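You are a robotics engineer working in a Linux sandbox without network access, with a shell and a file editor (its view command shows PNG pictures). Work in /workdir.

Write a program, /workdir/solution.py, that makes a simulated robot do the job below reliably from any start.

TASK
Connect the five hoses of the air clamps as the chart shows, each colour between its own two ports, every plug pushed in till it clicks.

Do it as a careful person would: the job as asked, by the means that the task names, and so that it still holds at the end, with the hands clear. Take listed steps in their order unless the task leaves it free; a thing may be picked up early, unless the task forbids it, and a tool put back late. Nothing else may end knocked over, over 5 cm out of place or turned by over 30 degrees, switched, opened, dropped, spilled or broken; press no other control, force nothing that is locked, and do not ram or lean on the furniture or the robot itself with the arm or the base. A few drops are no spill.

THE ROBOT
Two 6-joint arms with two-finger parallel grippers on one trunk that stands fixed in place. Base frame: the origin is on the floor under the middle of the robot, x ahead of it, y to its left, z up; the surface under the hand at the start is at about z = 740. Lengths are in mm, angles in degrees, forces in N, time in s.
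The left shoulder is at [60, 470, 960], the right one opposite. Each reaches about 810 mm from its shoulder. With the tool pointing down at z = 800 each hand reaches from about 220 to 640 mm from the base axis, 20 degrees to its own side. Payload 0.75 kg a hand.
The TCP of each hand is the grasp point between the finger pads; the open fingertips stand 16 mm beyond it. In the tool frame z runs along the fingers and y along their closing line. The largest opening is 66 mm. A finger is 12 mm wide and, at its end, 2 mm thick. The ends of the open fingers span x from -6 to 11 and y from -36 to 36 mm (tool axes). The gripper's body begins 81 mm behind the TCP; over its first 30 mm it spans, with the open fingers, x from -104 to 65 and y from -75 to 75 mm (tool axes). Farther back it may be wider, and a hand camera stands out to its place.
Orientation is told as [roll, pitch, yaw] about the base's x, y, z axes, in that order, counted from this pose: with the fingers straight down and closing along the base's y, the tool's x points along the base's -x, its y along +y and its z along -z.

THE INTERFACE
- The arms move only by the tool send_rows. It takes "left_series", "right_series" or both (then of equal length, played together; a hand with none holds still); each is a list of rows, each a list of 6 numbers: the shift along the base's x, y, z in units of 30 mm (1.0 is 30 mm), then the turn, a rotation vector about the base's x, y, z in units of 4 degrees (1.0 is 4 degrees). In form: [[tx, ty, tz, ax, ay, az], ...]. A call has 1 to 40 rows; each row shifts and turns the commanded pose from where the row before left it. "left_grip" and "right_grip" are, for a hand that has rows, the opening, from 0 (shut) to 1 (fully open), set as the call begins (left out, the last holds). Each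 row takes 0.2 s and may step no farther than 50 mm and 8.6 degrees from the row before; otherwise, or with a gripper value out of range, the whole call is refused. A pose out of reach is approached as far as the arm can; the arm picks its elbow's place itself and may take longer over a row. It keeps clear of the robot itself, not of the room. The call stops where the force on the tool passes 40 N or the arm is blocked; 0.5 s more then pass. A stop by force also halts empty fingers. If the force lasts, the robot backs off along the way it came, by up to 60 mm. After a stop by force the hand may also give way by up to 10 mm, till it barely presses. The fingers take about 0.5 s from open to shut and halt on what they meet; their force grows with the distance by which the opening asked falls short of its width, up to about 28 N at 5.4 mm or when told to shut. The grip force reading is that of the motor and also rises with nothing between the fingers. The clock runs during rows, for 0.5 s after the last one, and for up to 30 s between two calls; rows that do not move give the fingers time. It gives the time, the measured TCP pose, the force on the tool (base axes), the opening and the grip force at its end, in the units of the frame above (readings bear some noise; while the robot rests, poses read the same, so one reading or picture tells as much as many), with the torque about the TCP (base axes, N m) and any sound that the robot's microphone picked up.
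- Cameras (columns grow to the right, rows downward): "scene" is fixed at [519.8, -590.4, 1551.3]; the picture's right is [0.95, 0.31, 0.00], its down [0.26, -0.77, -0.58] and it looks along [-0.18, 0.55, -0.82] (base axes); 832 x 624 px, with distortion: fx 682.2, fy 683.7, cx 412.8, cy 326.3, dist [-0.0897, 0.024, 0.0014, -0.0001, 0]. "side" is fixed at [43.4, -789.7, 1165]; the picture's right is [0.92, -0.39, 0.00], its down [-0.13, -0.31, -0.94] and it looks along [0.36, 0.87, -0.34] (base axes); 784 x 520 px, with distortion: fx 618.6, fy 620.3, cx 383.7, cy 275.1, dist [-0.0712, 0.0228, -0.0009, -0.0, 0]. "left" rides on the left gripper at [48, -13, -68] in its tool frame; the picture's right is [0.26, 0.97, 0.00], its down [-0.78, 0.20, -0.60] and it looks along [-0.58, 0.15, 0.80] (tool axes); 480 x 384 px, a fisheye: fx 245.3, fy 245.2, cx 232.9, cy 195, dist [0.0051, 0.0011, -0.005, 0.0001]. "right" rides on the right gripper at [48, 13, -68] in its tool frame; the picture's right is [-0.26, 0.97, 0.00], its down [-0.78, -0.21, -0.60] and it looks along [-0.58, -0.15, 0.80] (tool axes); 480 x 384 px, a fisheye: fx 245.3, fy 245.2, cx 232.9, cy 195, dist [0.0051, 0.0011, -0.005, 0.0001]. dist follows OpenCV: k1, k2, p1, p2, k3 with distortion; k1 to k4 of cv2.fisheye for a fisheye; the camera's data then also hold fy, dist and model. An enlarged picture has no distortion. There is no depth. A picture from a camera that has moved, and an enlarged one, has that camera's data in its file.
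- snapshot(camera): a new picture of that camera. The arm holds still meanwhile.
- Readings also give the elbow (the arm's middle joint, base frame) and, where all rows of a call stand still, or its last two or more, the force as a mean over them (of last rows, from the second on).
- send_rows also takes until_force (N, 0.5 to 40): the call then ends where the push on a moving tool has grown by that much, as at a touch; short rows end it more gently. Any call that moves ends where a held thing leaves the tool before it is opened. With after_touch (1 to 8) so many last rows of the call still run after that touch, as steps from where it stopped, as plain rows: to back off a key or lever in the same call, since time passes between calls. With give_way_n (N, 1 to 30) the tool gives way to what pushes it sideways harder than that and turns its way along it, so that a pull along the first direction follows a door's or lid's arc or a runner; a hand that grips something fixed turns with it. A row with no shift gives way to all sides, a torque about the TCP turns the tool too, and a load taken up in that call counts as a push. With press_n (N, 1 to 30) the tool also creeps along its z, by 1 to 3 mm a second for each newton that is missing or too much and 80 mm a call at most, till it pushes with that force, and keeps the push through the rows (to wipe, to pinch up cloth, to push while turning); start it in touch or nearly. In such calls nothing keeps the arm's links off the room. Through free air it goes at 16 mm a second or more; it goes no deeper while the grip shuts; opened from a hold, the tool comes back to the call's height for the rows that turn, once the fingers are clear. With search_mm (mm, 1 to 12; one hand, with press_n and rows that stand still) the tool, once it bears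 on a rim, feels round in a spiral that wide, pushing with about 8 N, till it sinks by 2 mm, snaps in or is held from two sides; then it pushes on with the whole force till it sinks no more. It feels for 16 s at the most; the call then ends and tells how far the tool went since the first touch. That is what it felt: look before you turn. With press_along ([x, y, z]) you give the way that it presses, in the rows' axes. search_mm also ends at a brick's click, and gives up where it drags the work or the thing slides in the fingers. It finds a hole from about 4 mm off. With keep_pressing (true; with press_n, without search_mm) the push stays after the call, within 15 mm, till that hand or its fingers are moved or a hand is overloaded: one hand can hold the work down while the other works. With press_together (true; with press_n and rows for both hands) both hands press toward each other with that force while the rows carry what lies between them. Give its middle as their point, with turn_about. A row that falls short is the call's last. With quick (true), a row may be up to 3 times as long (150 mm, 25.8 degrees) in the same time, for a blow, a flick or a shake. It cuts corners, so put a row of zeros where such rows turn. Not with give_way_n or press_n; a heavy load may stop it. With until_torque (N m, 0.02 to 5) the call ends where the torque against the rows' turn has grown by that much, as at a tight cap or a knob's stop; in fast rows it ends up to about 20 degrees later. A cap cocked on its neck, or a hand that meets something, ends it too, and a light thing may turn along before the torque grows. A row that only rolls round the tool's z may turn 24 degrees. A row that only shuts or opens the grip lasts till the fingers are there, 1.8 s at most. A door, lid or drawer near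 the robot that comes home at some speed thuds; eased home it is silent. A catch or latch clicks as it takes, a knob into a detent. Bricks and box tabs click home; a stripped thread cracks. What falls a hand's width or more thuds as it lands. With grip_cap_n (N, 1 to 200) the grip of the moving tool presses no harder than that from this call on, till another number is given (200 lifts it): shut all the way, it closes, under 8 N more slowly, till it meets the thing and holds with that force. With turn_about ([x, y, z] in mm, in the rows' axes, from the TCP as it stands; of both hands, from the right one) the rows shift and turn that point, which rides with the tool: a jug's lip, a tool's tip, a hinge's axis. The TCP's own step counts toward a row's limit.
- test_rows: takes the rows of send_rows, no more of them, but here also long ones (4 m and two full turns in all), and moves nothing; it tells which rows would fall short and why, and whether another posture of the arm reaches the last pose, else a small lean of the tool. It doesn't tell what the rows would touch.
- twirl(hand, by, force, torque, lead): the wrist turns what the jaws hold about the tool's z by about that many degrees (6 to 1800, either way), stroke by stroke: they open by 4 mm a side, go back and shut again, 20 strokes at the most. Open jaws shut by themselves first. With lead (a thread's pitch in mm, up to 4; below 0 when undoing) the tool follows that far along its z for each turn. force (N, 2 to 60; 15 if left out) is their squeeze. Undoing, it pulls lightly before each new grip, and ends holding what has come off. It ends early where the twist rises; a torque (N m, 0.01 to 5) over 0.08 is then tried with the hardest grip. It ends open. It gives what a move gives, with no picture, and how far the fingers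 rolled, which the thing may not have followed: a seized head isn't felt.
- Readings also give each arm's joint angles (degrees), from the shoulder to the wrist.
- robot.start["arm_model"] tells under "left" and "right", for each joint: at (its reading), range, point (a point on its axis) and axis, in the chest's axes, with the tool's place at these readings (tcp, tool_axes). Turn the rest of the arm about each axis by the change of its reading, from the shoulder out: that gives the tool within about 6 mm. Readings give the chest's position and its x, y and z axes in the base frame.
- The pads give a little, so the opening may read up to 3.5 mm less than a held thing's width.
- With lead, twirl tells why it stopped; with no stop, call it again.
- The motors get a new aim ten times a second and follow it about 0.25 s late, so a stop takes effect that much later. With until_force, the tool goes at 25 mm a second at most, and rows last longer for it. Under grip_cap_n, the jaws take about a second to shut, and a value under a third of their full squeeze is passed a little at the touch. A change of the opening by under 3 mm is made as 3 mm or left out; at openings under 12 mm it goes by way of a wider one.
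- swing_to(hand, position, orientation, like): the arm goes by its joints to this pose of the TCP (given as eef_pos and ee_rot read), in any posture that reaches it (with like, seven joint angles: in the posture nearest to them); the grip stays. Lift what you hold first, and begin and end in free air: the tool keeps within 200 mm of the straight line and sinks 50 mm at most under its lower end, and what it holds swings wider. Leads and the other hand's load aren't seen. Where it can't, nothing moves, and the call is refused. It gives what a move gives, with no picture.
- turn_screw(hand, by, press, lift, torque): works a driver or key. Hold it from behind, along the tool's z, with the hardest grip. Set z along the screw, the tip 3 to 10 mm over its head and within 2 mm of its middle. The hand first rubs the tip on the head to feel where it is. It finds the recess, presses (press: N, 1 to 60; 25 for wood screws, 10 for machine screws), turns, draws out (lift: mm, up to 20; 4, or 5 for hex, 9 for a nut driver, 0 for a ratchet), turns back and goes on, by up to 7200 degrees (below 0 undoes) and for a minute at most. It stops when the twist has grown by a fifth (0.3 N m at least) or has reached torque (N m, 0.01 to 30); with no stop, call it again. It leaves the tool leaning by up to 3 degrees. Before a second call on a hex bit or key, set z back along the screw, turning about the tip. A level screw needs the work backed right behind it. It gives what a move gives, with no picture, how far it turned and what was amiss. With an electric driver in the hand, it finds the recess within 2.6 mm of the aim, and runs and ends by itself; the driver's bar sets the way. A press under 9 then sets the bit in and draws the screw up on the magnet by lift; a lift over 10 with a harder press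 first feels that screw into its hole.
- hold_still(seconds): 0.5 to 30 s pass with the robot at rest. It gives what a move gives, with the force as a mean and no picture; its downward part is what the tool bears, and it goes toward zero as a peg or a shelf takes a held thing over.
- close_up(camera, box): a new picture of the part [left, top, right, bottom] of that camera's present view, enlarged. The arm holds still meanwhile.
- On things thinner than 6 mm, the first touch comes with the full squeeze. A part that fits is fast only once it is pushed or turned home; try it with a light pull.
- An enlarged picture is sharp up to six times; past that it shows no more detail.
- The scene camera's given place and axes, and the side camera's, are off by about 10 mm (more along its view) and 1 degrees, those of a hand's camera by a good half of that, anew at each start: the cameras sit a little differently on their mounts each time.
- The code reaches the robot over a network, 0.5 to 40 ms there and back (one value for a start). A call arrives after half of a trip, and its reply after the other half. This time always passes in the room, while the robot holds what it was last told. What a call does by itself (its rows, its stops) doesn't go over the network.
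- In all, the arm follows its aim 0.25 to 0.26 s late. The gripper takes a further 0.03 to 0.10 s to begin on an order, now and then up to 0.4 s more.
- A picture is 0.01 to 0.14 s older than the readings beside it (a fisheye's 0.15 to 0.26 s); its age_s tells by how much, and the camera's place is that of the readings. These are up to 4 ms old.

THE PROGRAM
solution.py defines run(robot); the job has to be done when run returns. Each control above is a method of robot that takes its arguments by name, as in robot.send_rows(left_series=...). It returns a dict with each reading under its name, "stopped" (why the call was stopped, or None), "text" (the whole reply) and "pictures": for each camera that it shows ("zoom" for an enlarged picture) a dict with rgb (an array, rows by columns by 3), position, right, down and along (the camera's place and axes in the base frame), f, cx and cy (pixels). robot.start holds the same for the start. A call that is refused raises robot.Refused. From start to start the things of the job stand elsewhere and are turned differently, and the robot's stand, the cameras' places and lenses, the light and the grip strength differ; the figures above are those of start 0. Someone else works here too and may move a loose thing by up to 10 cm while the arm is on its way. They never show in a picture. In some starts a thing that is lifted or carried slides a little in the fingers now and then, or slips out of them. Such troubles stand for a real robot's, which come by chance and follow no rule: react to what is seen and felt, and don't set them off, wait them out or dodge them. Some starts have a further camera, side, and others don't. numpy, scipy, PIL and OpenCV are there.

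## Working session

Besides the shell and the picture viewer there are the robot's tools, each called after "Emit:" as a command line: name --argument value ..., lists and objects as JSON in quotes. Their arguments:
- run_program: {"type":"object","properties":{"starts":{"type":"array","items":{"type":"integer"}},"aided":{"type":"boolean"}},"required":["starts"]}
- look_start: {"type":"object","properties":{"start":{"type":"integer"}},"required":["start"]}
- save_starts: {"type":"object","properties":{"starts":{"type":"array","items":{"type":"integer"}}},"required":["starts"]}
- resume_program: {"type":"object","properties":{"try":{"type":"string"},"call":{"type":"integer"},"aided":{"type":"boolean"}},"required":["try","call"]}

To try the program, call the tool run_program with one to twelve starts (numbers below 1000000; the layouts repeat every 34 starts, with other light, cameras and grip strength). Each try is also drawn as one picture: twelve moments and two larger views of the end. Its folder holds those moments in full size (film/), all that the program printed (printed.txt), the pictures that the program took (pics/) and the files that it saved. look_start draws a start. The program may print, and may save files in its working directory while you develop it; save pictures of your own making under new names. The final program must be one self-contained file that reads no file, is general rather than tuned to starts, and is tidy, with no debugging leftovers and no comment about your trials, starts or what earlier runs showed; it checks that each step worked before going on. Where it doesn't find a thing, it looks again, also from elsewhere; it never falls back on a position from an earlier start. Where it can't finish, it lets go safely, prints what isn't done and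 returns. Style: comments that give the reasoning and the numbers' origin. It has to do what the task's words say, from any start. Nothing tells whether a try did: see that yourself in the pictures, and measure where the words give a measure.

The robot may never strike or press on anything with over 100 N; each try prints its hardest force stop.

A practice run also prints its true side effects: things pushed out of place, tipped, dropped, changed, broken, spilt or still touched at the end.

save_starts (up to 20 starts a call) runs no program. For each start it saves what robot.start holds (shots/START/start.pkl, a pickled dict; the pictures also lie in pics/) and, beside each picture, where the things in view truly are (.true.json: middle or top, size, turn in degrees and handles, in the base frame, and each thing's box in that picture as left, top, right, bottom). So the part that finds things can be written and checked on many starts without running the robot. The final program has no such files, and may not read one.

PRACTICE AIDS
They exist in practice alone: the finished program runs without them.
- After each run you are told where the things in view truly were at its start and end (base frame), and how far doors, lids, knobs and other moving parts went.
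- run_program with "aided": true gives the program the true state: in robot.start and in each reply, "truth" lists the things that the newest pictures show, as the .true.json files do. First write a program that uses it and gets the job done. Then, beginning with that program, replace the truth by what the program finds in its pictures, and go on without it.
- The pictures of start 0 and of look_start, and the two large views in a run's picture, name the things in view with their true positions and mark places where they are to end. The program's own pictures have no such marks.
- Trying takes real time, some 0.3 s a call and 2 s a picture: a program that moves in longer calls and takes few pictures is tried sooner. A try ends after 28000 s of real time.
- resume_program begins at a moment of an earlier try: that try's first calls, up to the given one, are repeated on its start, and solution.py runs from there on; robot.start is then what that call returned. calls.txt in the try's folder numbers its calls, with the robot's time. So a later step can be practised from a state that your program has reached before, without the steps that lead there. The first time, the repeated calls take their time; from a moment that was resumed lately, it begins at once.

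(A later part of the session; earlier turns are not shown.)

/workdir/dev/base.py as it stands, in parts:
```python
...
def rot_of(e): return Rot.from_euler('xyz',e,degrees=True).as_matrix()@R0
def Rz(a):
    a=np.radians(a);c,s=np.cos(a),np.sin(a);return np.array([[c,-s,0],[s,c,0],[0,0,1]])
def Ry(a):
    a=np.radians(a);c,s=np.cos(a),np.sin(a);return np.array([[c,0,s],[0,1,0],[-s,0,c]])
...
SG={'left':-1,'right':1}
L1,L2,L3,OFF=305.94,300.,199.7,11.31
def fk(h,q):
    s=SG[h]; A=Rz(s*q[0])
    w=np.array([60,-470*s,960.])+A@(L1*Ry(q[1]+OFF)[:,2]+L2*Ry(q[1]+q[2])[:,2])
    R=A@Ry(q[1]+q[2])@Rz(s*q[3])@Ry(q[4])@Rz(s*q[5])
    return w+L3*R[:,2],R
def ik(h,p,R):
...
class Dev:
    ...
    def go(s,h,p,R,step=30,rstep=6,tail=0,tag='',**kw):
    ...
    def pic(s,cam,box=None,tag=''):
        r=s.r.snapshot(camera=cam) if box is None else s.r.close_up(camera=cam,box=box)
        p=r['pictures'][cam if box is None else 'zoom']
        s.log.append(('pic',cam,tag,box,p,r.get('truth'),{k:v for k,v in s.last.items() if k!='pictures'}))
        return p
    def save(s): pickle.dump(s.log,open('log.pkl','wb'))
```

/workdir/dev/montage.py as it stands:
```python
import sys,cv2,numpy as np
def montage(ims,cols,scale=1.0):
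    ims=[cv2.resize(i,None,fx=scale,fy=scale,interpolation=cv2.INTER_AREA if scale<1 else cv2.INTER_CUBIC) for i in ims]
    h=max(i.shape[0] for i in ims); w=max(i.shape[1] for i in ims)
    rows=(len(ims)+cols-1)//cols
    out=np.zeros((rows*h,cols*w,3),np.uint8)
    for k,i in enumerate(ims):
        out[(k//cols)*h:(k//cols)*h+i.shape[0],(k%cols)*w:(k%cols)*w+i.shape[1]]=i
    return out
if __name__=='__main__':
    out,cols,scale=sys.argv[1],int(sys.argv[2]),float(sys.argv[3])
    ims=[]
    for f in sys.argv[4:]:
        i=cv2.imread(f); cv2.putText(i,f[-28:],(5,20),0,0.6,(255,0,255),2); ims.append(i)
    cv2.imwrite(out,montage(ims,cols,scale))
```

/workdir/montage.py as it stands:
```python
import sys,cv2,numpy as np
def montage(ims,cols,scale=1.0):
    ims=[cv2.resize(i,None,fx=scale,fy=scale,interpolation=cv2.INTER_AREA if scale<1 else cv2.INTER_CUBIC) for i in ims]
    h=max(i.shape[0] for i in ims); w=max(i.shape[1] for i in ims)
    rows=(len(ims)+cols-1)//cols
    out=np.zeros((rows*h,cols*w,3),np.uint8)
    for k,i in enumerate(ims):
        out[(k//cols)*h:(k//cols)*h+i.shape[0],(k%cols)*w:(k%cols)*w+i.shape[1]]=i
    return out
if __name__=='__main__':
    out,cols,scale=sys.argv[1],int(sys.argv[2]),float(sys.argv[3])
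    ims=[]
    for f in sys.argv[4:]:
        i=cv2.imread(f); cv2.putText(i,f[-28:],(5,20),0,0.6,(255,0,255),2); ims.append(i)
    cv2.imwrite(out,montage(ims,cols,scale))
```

View /workdir/tmp/a.png

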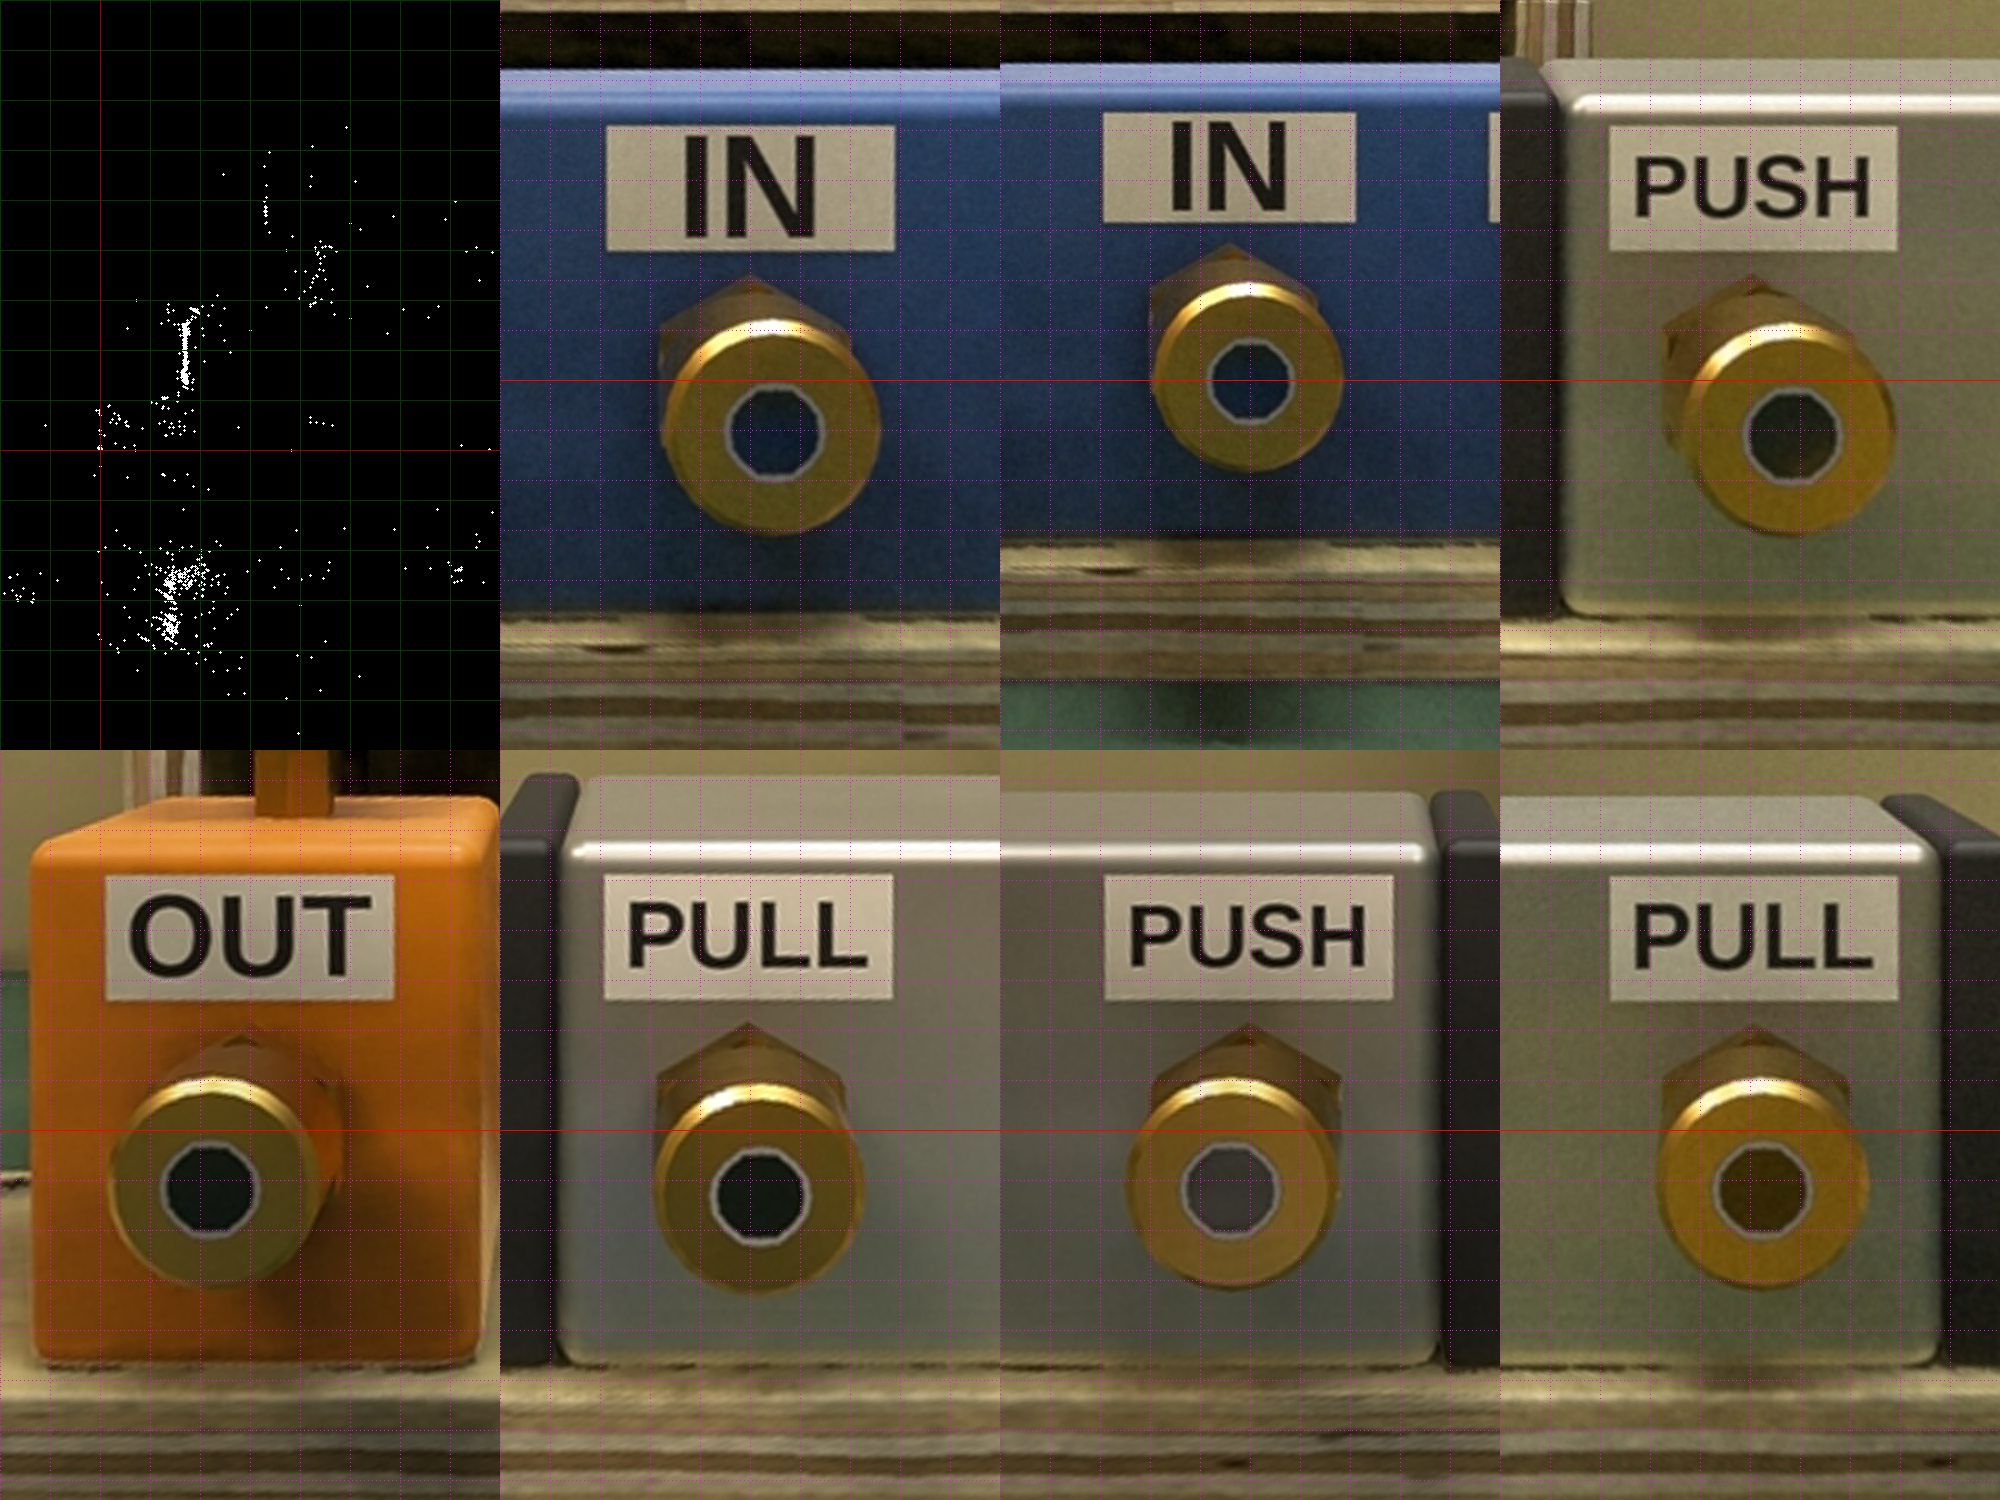

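```bash
cd /workdir; cat > dev/cal1.py <<'E'
import sys; sys.path.insert(0,'dev')
from base import *
from scipy.optimize import least_squares
np.set_printoptions(precision=2,suppress=True,linewidth=200)
L=pickle.load(open('runs/006_start0/log.pkl','rb'))
E=[e for e in L if e[0]=='pic' and e[2]=='sv']
C,A,X=pickle.load(open('tmp/sfm2.pkl','rb')); C=C/0.9578
def ax(p):
    M=np.stack([p['right'],p['down'],p['along']],1); U,_,V=np.linalg.svd(M); return U@V
def fk2(h,q):
    return fk(h,q)
for h in ['right','left']:
    I=[i for i,e in enumerate(E) if e[1]==h and 10<abs(e[4]['position'][1])*0+50 and i not in(0,16,24,31,8,39,47,55,62,63,70,71)]
    D=[]
    for i in I:
        e=E[i]; p=np.array(e[6][h+'_eef_pos']);R=rot_of(e[6][h+'_ee_rot']); q=ik(h,p,R)
        D.append((q,R.T@(e[4]['position']-p),R.T@ax(e[4]),C[i],A[i]))
    print(np.mean([d[1] for d in D],0),np.std([d[1] for d in D],0))
    def grav(q):
        a=np.radians(q); r1=np.sin(a[1]+.2); r2=np.sin(a[1]+a[2]); p,R=fk(h,q); w=p-L3*R[:,2]; 
        A_=Rz(SG[h]*q[0]); z=R[:,2]; tq=np.cross(z,[0,0,-1])
        a4=SG[h]*(A_@Ry(q[1]+q[2]))[:,2]; a5=(A_@Ry(q[1]+q[2])@Rz(SG[h]*q[3]))[:,1]
        return np.array([0,r1+0.6*r2+0.15*tq@A_[:,1],r2+0.3*tq@A_[:,1],tq@a4,tq@a5,0])
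    for name,mask in [('off',[1]*6+[1]*6+[1,0,0]+[0]*6),('off+sag',[1]*6+[1]*6+[1,0,0]+[0,1,1,1,1,0]),('off+sag+base',[1]*6+[1]*6+[1,1,1]+[0,1,1,1,1,0])]:
        mask=np.array(mask)
        def res(v,pr=True):
            v=v*mask; out=[]
            for q,c,M,Ct,At in D:
                p,R=fk(h,q+v[:6]+v[15:21]*grav(q))
                cc=p+R@(c+v[6:9]); MM=R@Rot.from_rotvec(v[9:12],degrees=True).as_matrix()@M
                o=np.array([505,-35,780])+v[12:15]
                out.append(np.r_[(cc+MM[:,2]*120-o)-(Ct+At[:,2]*120),3*Rot.from_matrix(MM@At.T).as_rotvec(degrees=True)])
            out=np.array(out)
            return np.r_[out.ravel(),v*np.r_[[.05]*6,[.05]*3,[.3]*3,[.001]*3,[.05]*6]] if pr else out
        v=least_squares(res,np.zeros(21)).x; r=res(v,False)
        print(h,name,'dq',v[:6],'cam',v[6:12],'o',v[12:15],'sag',v[15:],'\n   rms',r.std(0)/[1,1,1,3,3,3])
    print(r/[1,1,1,3,3,3])
E
python3 dev/cal1.py
```

```text
[ 47.13  13.5  -68.93] [0.25 0.2  0.22]
right off dq [-1.58 -0.57  0.5   4.19 -0.1  -2.4 ] cam [-6.59 -6.45 17.27 -0.44 -0.19  0.36] o [1.28 0.   0.  ] sag [0. 0. 0. 0. 0. 0.] 
   rms [1.07 1.15 0.68 0.14 0.15 0.16]
right off+sag dq [-1.61 -0.87  0.01  4.27 -0.33 -2.2 ] cam [-6.73 -6.19 18.99 -0.27 -0.17  0.07] o [   1.68 -250.53 -198.28] sag [-91.1   -0.05   0.94  -0.02   0.32   0.  ] 
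   rms [0.95 1.06 0.77 0.13 0.13 0.15]
right off+sag+base dq [-1.14 -1.3   0.67  4.2  -0.55 -1.56] cam [-6.74 -2.81 18.01  0.2  -0.03 -0.1 ] o [-1.28  6.8   2.22] sag [21.64  0.18  0.29 -0.17  0.09  0.  ] 
   rms [0.39 1.11 0.41 0.12 0.1  0.14]
[[ 0.44  0.08  0.39  0.07 -0.11 -0.26]
 [ 0.31 -1.03  0.27  0.17  0.   -0.22]
 [-0.12 -0.74  0.46  0.13  0.1  -0.05]
 [-0.56  1.45  0.34  0.1   0.03 -0.02]
 [-0.1   0.15  0.17  0.08  0.03  0.06]
 [ 0.54 -0.1  -0.27  0.09 -0.   -0.01]
 [-0.09  1.07  0.    0.03 -0.03  0.04]
 [ 0.1   0.59 -0.95 -0.24 -0.13  0.11]
 [ 0.1  -1.32 -0.64 -0.14 -0.08 -0.01]
 [-0.05  1.04 -0.28 -0.07 -0.05  0.1 ]
 [ 0.08  0.57 -0.28  0.11 -0.08  0.1 ]
 [-0.04 -1.02  0.36  0.03 -0.05  0.03]
 [ 0.35  0.34  0.1  -0.04  0.02 -0.02]
 [-0.06  0.98 -0.05 -0.08  0.01  0.03]
 [ 0.36 -3.32  0.21 -0.19 -0.16  0.2 ]
 [-0.48  0.42  0.3  -0.03  0.01  0.27]
 [-0.08  0.43  0.21  0.05  0.12 -0.01]
 [-0.52  2.25 -0.22  0.15  0.1   0.12]
 [-0.61  0.52 -0.58  0.1   0.13  0.12]
 [ 0.24  0.5  -0.34  0.11  0.1   0.02]
 [ 1.13 -2.53 -0.19  0.08  0.04 -0.06]
 [-0.36 -1.36  0.37 -0.01  0.03 -0.07]
 [ 0.13 -1.05  0.04 -0.02 -0.01 -0.2 ]
 [ 0.36  0.01  0.32 -0.08 -0.04 -0.04]
 [ 0.41  0.37  0.95 -0.08 -0.05 -0.03]
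 [ 0.28  0.34  0.34 -0.08 -0.13  0.  ]
 [ 0.04  0.67  0.24 -0.1  -0.06  0.13]
 [ 0.2  -0.04  0.35 -0.41 -0.25  0.44]
 [-0.82  0.51 -0.    0.09  0.13 -0.04]
 [-0.33 -0.26 -0.37 -0.03  0.15 -0.22]
 [ 0.03 -0.77 -0.05  0.13  0.15 -0.09]
 [ 0.05  1.42 -0.24  0.01  0.12  0.  ]
 [-0.52  0.66  0.03 -0.04  0.09 -0.09]
 [-0.4  -0.82 -1.   -0.07  0.15 -0.17]]
[ 48.34 -13.   -67.21] [0.19 0.18 0.16]
left off dq [-0.7  -0.64  0.26  1.53  1.46 -2.61] cam [ 3.93  2.93  4.05  0.94 -0.95 -0.03] o [-3.69  0.    0.  ] sag [0. 0. 0. 0. 0. 0.] 
   rms [0.92 1.34 0.57 0.1  0.13 0.13]
left off+sag dq [-0.8  -0.41 -0.33  1.42  1.17 -2.69] cam [ 2.7   2.42  4.72  0.83 -1.04  0.03] o [ -2.28  -3.11 -36.72] sag [-29.9   -0.26   0.87   0.8    0.57   0.  ] 
   rms [0.84 1.23 0.64 0.09 0.12 0.14]
left off+sag+base dq [-0.51 -0.6  -0.05  1.45  0.98 -2.26] cam [ 2.2  -0.34  3.23  0.41 -0.84  0.2 ] o [-3.55 -5.69  2.43] sag [41.43 -0.1   0.39  0.43  0.34  0.  ] 
   rms [0.45 1.25 0.39 0.07 0.09 0.12]
[[-0.24 -0.66  0.18 -0.16  0.07 -0.18]
 [ 0.65  4.57  0.75 -0.07 -0.    0.11]
 [-0.46 -0.47  0.24 -0.1  -0.03  0.09]
 [-0.12 -1.54 -0.35 -0.   -0.01  0.05]
 [-0.4   0.18 -0.29 -0.08  0.05  0.02]
 [ 0.57  0.64  0.58 -0.09  0.04  0.08]
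 [-0.11 -0.33  0.53 -0.03  0.01 -0.05]
 [ 0.4   0.12 -0.74  0.15 -0.03 -0.08]
 [ 0.03  0.86  0.02  0.05 -0.08 -0.13]
 [ 0.25 -0.6  -0.21  0.09  0.02 -0.02]
 [ 0.58 -0.16 -0.92  0.03 -0.08  0.01]
 [-0.14 -0.84 -0.49  0.02 -0.   -0.02]
 [ 0.21  0.88  0.04  0.01  0.03  0.03]
 [ 1.11  1.72 -0.24 -0.03 -0.04 -0.03]
 [-0.89 -0.56  0.45 -0.03 -0.24 -0.11]
 [-0.32 -0.01  0.21 -0.01  0.01  0.09]
 [ 0.7   0.2  -0.01  0.01  0.2   0.12]
 [-0.09 -1.97  0.2   0.04 -0.04 -0.03]
 [ 0.52 -0.01 -0.2   0.03  0.03 -0.06]
 [-0.28  0.18  0.12  0.04  0.03 -0.06]
 [-0.67  0.86  0.41  0.06 -0.19 -0.34]
 [-0.13 -2.19  0.22  0.03 -0.05 -0.15]
 [ 0.46 -0.42  0.14 -0.05 -0.01 -0.03]
 [-0.35  1.19  0.15  0.03  0.03  0.03]
 [-0.12 -0.83  0.07 -0.09  0.13 -0.02]
 [-0.47  0.15 -0.62 -0.07  0.08 -0.12]
 [ 0.11  2.13 -0.2   0.11 -0.11  0.  ]
 [ 0.33 -1.45  0.13 -0.11  0.1   0.32]
 [-0.49 -0.77  0.13  0.04  0.05  0.17]
 [ 0.04 -0.4  -0.45  0.07  0.06  0.06]
 [-0.53 -0.03 -0.35  0.06  0.12  0.  ]
 [-0.15 -0.45  0.49  0.03  0.11  0.16]]
```

```bash
cd /workdir; cat > dev/e3.py <<'E'
def run(robot):
    d=Dev(robot)
    d.go('left',[300,330,1000],[0,0,0])
    for h,sg in (('right',-1),('left',1)):
        d.go(h,[330,sg*470,860],[0,0,0])
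        for g in (1,0.6,0.3,0):
            d.go(h,[330,sg*470,860],[0,0,0],tail=3,**{h+'_grip':g}); d.pic(h,tag='f'); d.pic(h,[90,40,390,280],tag='f')
    # gripper profile seen by the other hand
    d.go('left',[330,170,960],Rz(-90)@rot_of([0,-45,0]),left_grip=1)
    for yaw in (0,90,-90):
        d.go('right',[330,-120,880],[0,0,yaw],right_grip=0.4,tail=2); d.pic('left',tag='g'); d.pic('left',[110,50,370,330],tag='g')
    d.go('left',[300,330,1000],[0,0,0])
    # settling of the arm after a move
    d.go('right',[440,-110,795],[0,-30,0],right_grip=1)
    for y in (-80,-40,-80,-76,-72,-76,-80):
        d.go('right',[440,y,795],[0,-30,0]); d.pic('right',[130,110,350,300],tag='s')
        d.last=robot.hold_still(seconds=0.5); d.pic('right',[130,110,350,300],tag='s')
        d.last=robot.hold_still(seconds=1.5); d.pic('right',[130,110,350,300],tag='s')
    d.save()
E
cat dev/base.py dev/e3.py > solution.py
```

```text
(no output)
```

Emit:
run_program --starts '[0]'

```text
start 0: the program ran to its end; ended at 73 s after 81 calls; force stops 0; side effects: none; picture: runs/007_start0/film.png
truly, at the start (base frame, mm): green air hose middle [317.0, -69.0, 744.0]; green hose plug middle [308.0, 167.0, 747.0], turned -44.0 degrees; green hose plug middle [327.0, -305.0, 747.0], turned 23.0 degrees; red air hose middle [330.0, 148.0, 744.0]; red hose plug middle [327.0, 384.0, 747.0], turned -35.0 degrees; red hose plug middle [332.0, -88.0, 747.0], turned -88.0 degrees; yellow air hose middle [448.0, -116.0, 744.0]; yellow hose plug middle [485.0, 117.0, 747.0], turned 136.0 degrees; yellow hose plug middle [411.0, -349.0, 747.0], turned 114.0 degrees; blue air hose middle [421.0, 107.0, 746.0]; blue hose plug middle [456.0, 340.0, 747.0], turned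 71.0 degrees; blue hose plug middle [375.0, -124.0, 747.0], turned -20.0 degrees; white air hose middle [421.0, 16.0, 745.0]; white hose plug middle [402.0, 251.0, 747.0], turned 4.0 degrees; white hose plug middle [421.0, -219.0, 747.0], turned 178.0 degrees; hose chart middle [693.0, -35.0, 963.0], turned -90.0 degrees
truly, at the end (base frame, mm): green air hose middle [317.0, -69.0, 744.0]; green hose plug middle [308.0, 167.0, 747.0], turned -44.0 degrees; green hose plug middle [327.0, -305.0, 747.0], turned 23.0 degrees; red air hose middle [330.0, 148.0, 744.0]; red hose plug middle [327.0, 384.0, 747.0], turned -35.0 degrees; red hose plug middle [332.0, -88.0, 747.0], turned -88.0 degrees; yellow air hose middle [448.0, -116.0, 744.0]; yellow hose plug middle [485.0, 117.0, 747.0], turned 136.0 degrees; yellow hose plug middle [411.0, -349.0, 747.0], turned 114.0 degrees; blue air hose middle [421.0, 107.0, 746.0]; blue hose plug middle [456.0, 340.0, 747.0], turned 71.0 degrees; blue hose plug middle [375.0, -124.0, 747.0], turned -20.0 degrees; white air hose middle [421.0, 16.0, 745.0]; white hose plug middle [402.0, 251.0, 747.0], turned 4.0 degrees; white hose plug middle [421.0, -219.0, 747.0], turned 178.0 degrees; hose chart middle [693.0, -35.0, 963.0], turned -90.0 degrees
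```

```bash
cd /workdir; python3 - <<'E'
import pickle,cv2,numpy as np
from montage import montage
L=pickle.load(open('runs/007_start0/log.pkl','rb'))
F=[e for e in L if e[0]=='pic' and e[2]=='f' and e[3]]
G=[e for e in L if e[0]=='pic' and e[2]=='g' and e[3]]
g=lambda e:(255*(e[4]['rgb'][:,:,::-1]/255.)**0.6).astype('u1')
print([e[6][e[1]+'_opening'] for e in F])
cv2.imwrite('tmp/a.png',montage([g(e) for e in F]+[g(e)[::-1,::-1] for e in G],4,1))
E
```

```text
[66.1, 39.9, 19.9, 0.0, 66.1, 39.9, 19.9, 0.0]
```

View /workdir/tmp/a.png

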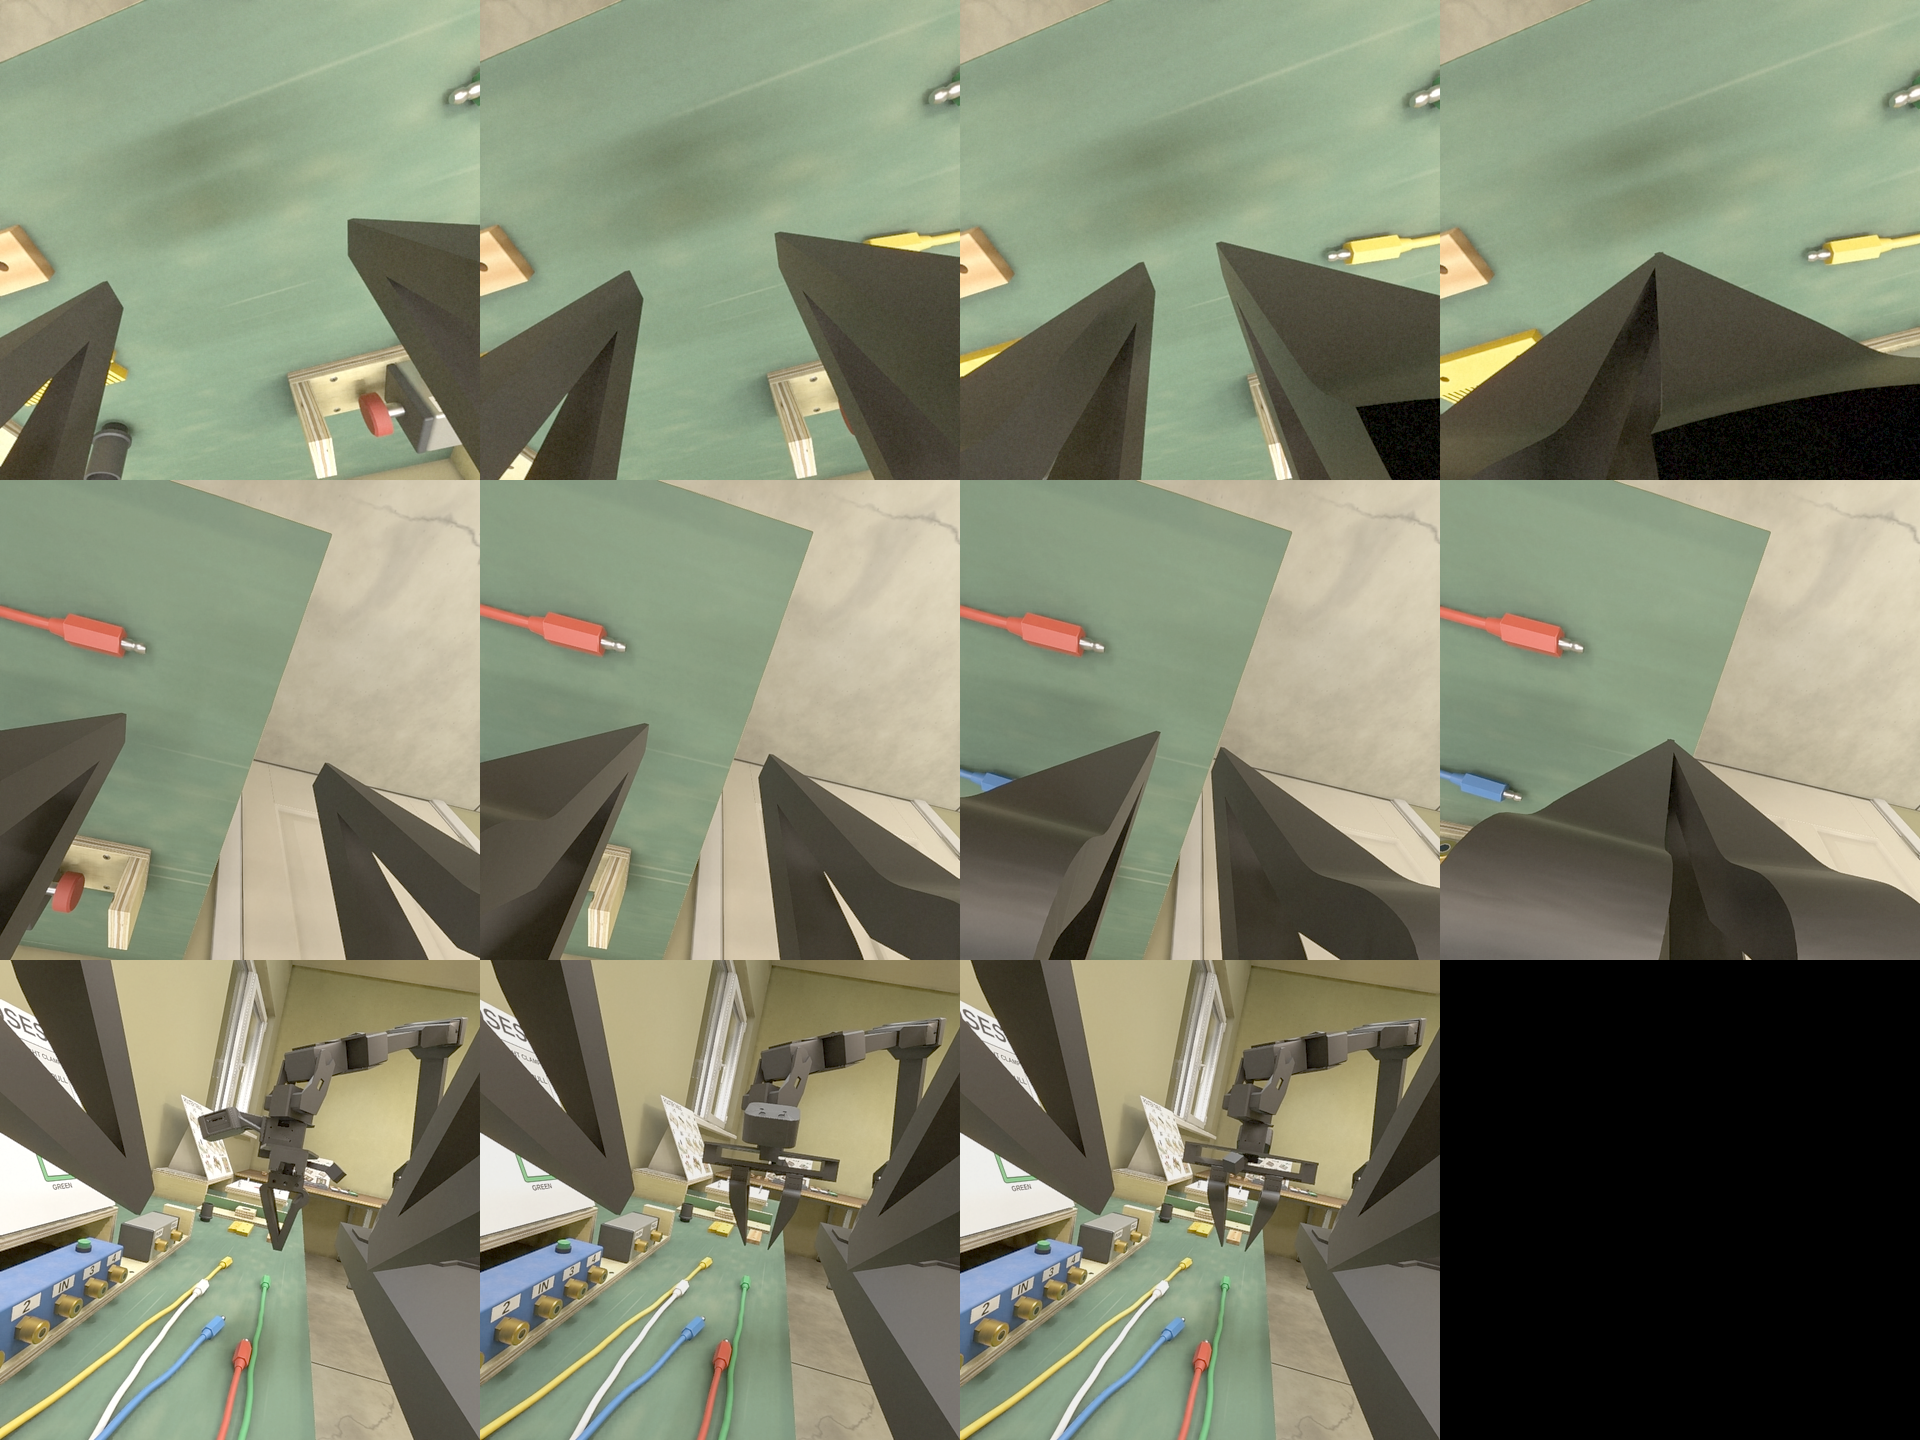

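```bash
cd /workdir; cat > dev/fing1.py <<'E'
import sys; sys.path.insert(0,'dev')
from base import *
import cv2
from montage import montage
np.set_printoptions(precision=2,suppress=True,linewidth=200)
L=pickle.load(open('runs/007_start0/log.pkl','rb'))
F=[e for e in L if e[0]=='pic' and e[2]=='f' and e[3]]
tips=[[(107,282),(349,220)],[(148,271),(296,234)],[(182,263),(258,243)],[(219,254)],[(123,234),(326,283)],[(167,244),(290,275)],[(199,251),(261,267)],[(231,260)]]
ims=[]
for e,t in zip(F,tips):
    im=(255*(e[4]['rgb'][:,:,::-1]/255.)**0.6).astype('u1')
    for x,y in t:
        c=cv2.resize(im[y-8:y+47,x-20:x+20],None,fx=7,fy=7,interpolation=cv2.INTER_CUBIC)
        for g in range(0,40):
            if (x-20+g)%10==0: c[::5,g*7+3]=(255,0,255); cv2.putText(c,str(x-20+g),(g*7,12),0,0.4,(0,0,255))
        for g in range(0,55):
            if (y-8+g)%10==0: c[g*7+3,::5]=(255,0,255); cv2.putText(c,str(y-8+g),(0,g*7),0,0.4,(0,0,255))
        ims.append(c)
cv2.imwrite('tmp/a.png',montage(ims,7))
def ax(p):
    M=np.stack([p['right'],p['down'],p['along']],1); U,_,V=np.linalg.svd(M); return U@V
for e in F:
    h=e[1];p=np.array(e[6][h+'_eef_pos']);R=rot_of(e[6][h+'_ee_rot'])
    print(R.T@(e[4]['position']-p),(R.T@ax(e[4])).T.ravel().round(3).tolist(),e[4]['f'],e[4]['cx'],e[4]['cy'])
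E
python3 dev/fing1.py
```

```text
[ 47.67  13.59 -69.  ] [-0.257, 0.966, -0.001, -0.775, -0.207, -0.598, -0.578, -0.153, 0.802] 286.3 224.1 305.4
[ 47.66  13.49 -68.88] [-0.257, 0.966, -0.002, -0.775, -0.207, -0.597, -0.577, -0.152, 0.802] 286.3 224.1 305.4
[ 47.65  13.49 -68.77] [-0.257, 0.966, -0.001, -0.775, -0.207, -0.597, -0.577, -0.152, 0.802] 286.3 224.1 305.4
[ 47.65  13.49 -68.87] [-0.258, 0.966, -0.002, -0.775, -0.208, -0.597, -0.577, -0.152, 0.802] 286.3 224.1 305.4
[ 47.79 -12.99 -66.95] [0.255, 0.967, -0.001, -0.775, 0.204, -0.598, -0.578, 0.153, 0.801] 286.3 224.1 305.4
[ 48.25 -13.23 -66.66] [0.255, 0.967, -0.002, -0.775, 0.203, -0.599, -0.578, 0.154, 0.801] 286.3 224.1 305.4
[ 48.02 -13.11 -66.96] [0.255, 0.967, -0.002, -0.775, 0.203, -0.598, -0.578, 0.154, 0.802] 286.3 224.1 305.4
[ 48.13 -13.09 -66.9 ] [0.254, 0.967, -0.002, -0.775, 0.202, -0.599, -0.579, 0.153, 0.801] 286.3 224.1 305.4
```

View /workdir/tmp/a.png

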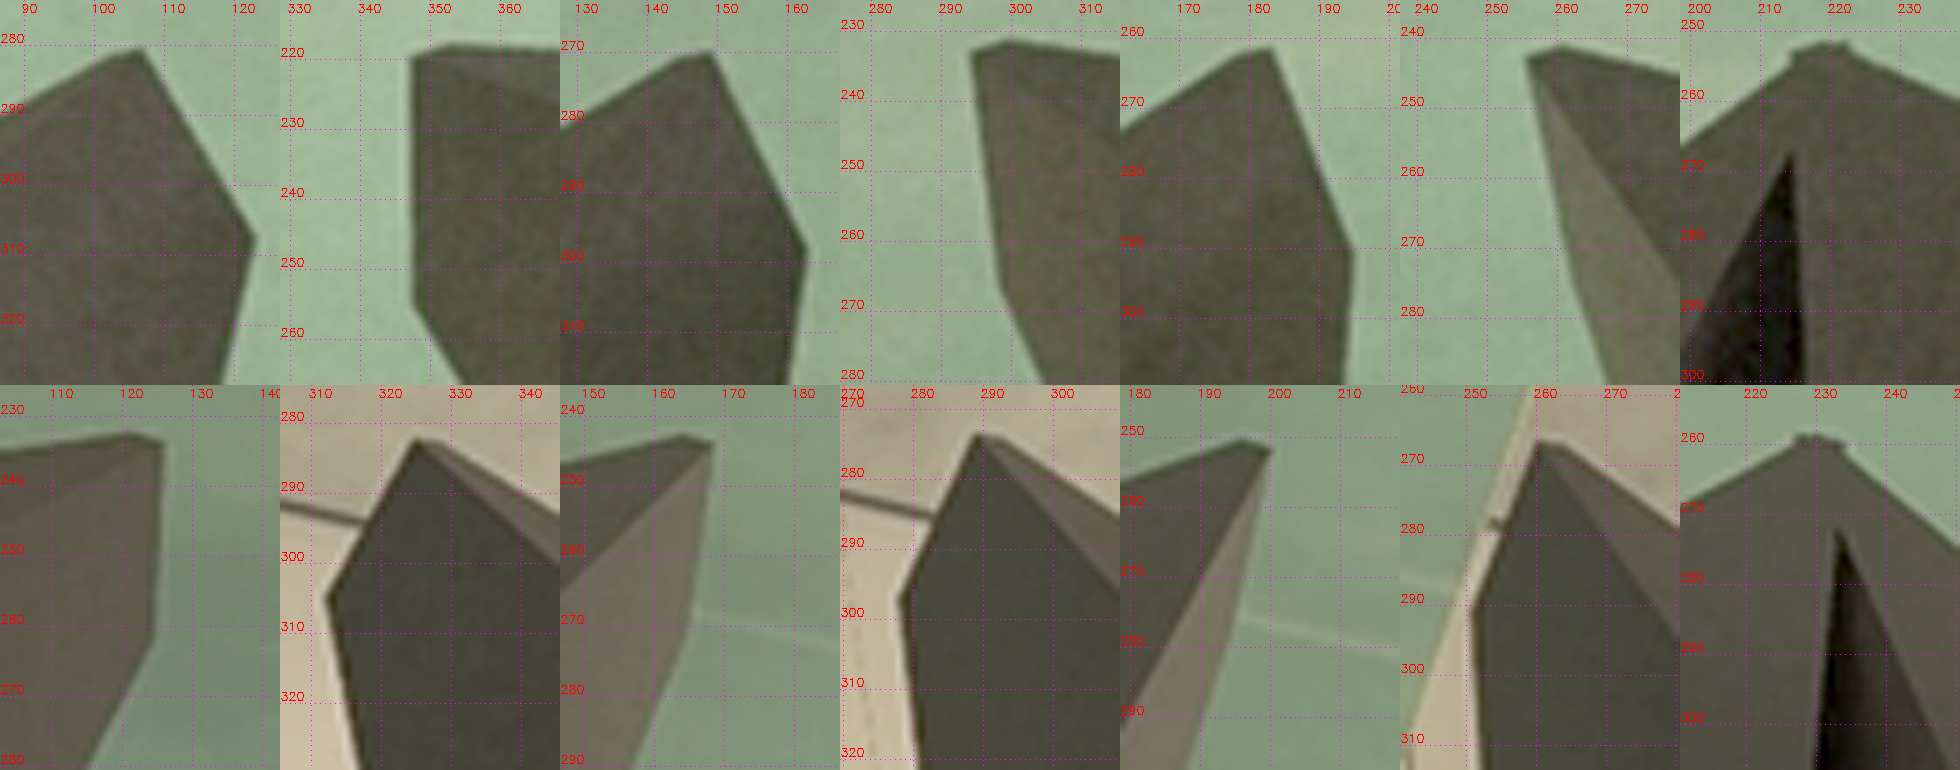

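```bash
cd /workdir; cat > dev/fing2.py <<'E'
import sys; sys.path.insert(0,'dev')
from base import *
from scipy.optimize import least_squares
np.set_printoptions(precision=2,suppress=True,linewidth=200)
M={'right':np.array([[-0.257,0.966,-0.001],[-0.775,-0.207,-0.598],[-0.578,-0.153,0.802]]),'left':np.array([[0.255,0.967,-0.001],[-0.775,0.204,-0.598],[-0.578,0.153,0.801]])}
D={'right':[(66.1,-1,(107,280.5),(123.2,307.5)),(66.1,1,(347.3,219.7),(347.6,255.2)),(39.9,-1,(149,269.8),(162.7,297.7)),(39.9,1,(294.2,232.8),(298.4,266.8)),(19.9,-1,(183.3,261.4),(195.1,290.5)),(19.9,1,(255.5,242.7),None)],
'left':[(66.1,-1,(126,233.7),(124.6,262.3)),(66.1,1,(325,282.3),(312,305)),(39.9,-1,(168.5,244),(165,272)),(39.9,1,(289,273.7),(277.8,297.3)),(19.9,-1,(200.5,252),None),(19.9,1,(260,266.5),(250.6,290.7))]}
for h in D:
    def res(v):
        r=[]
        MM=M[h]@Rot.from_rotvec([v[6],0,v[7]],degrees=True).as_matrix()
        for o,s,a,b in D[h]:
            for u,X in ((a,[v[0],v[1],v[2]]),(b,[v[3],v[1],v[4]])):
                if u is None: continue
                l=MM@(np.array(X)+[0,s*(o/2+v[5]),0]); r+=[286.3*l[0]/l[2]+224.1-u[0],286.3*l[1]/l[2]+305.4-u[1]]
        return r
    s=least_squares(res,[-45,0,84,-50,84,0,0,0]); print(h,s.x,np.abs(s.fun).max())
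E
python3 dev/fing2.py
```

```text
right [-32.56 -10.6   69.48 -42.55  69.49   0.08  -0.14  -0.51] 0.4420835375262868
left [-41.08  12.09  82.56 -51.25  82.85  -0.02  -0.7   -0.04] 0.5440902898908462
```

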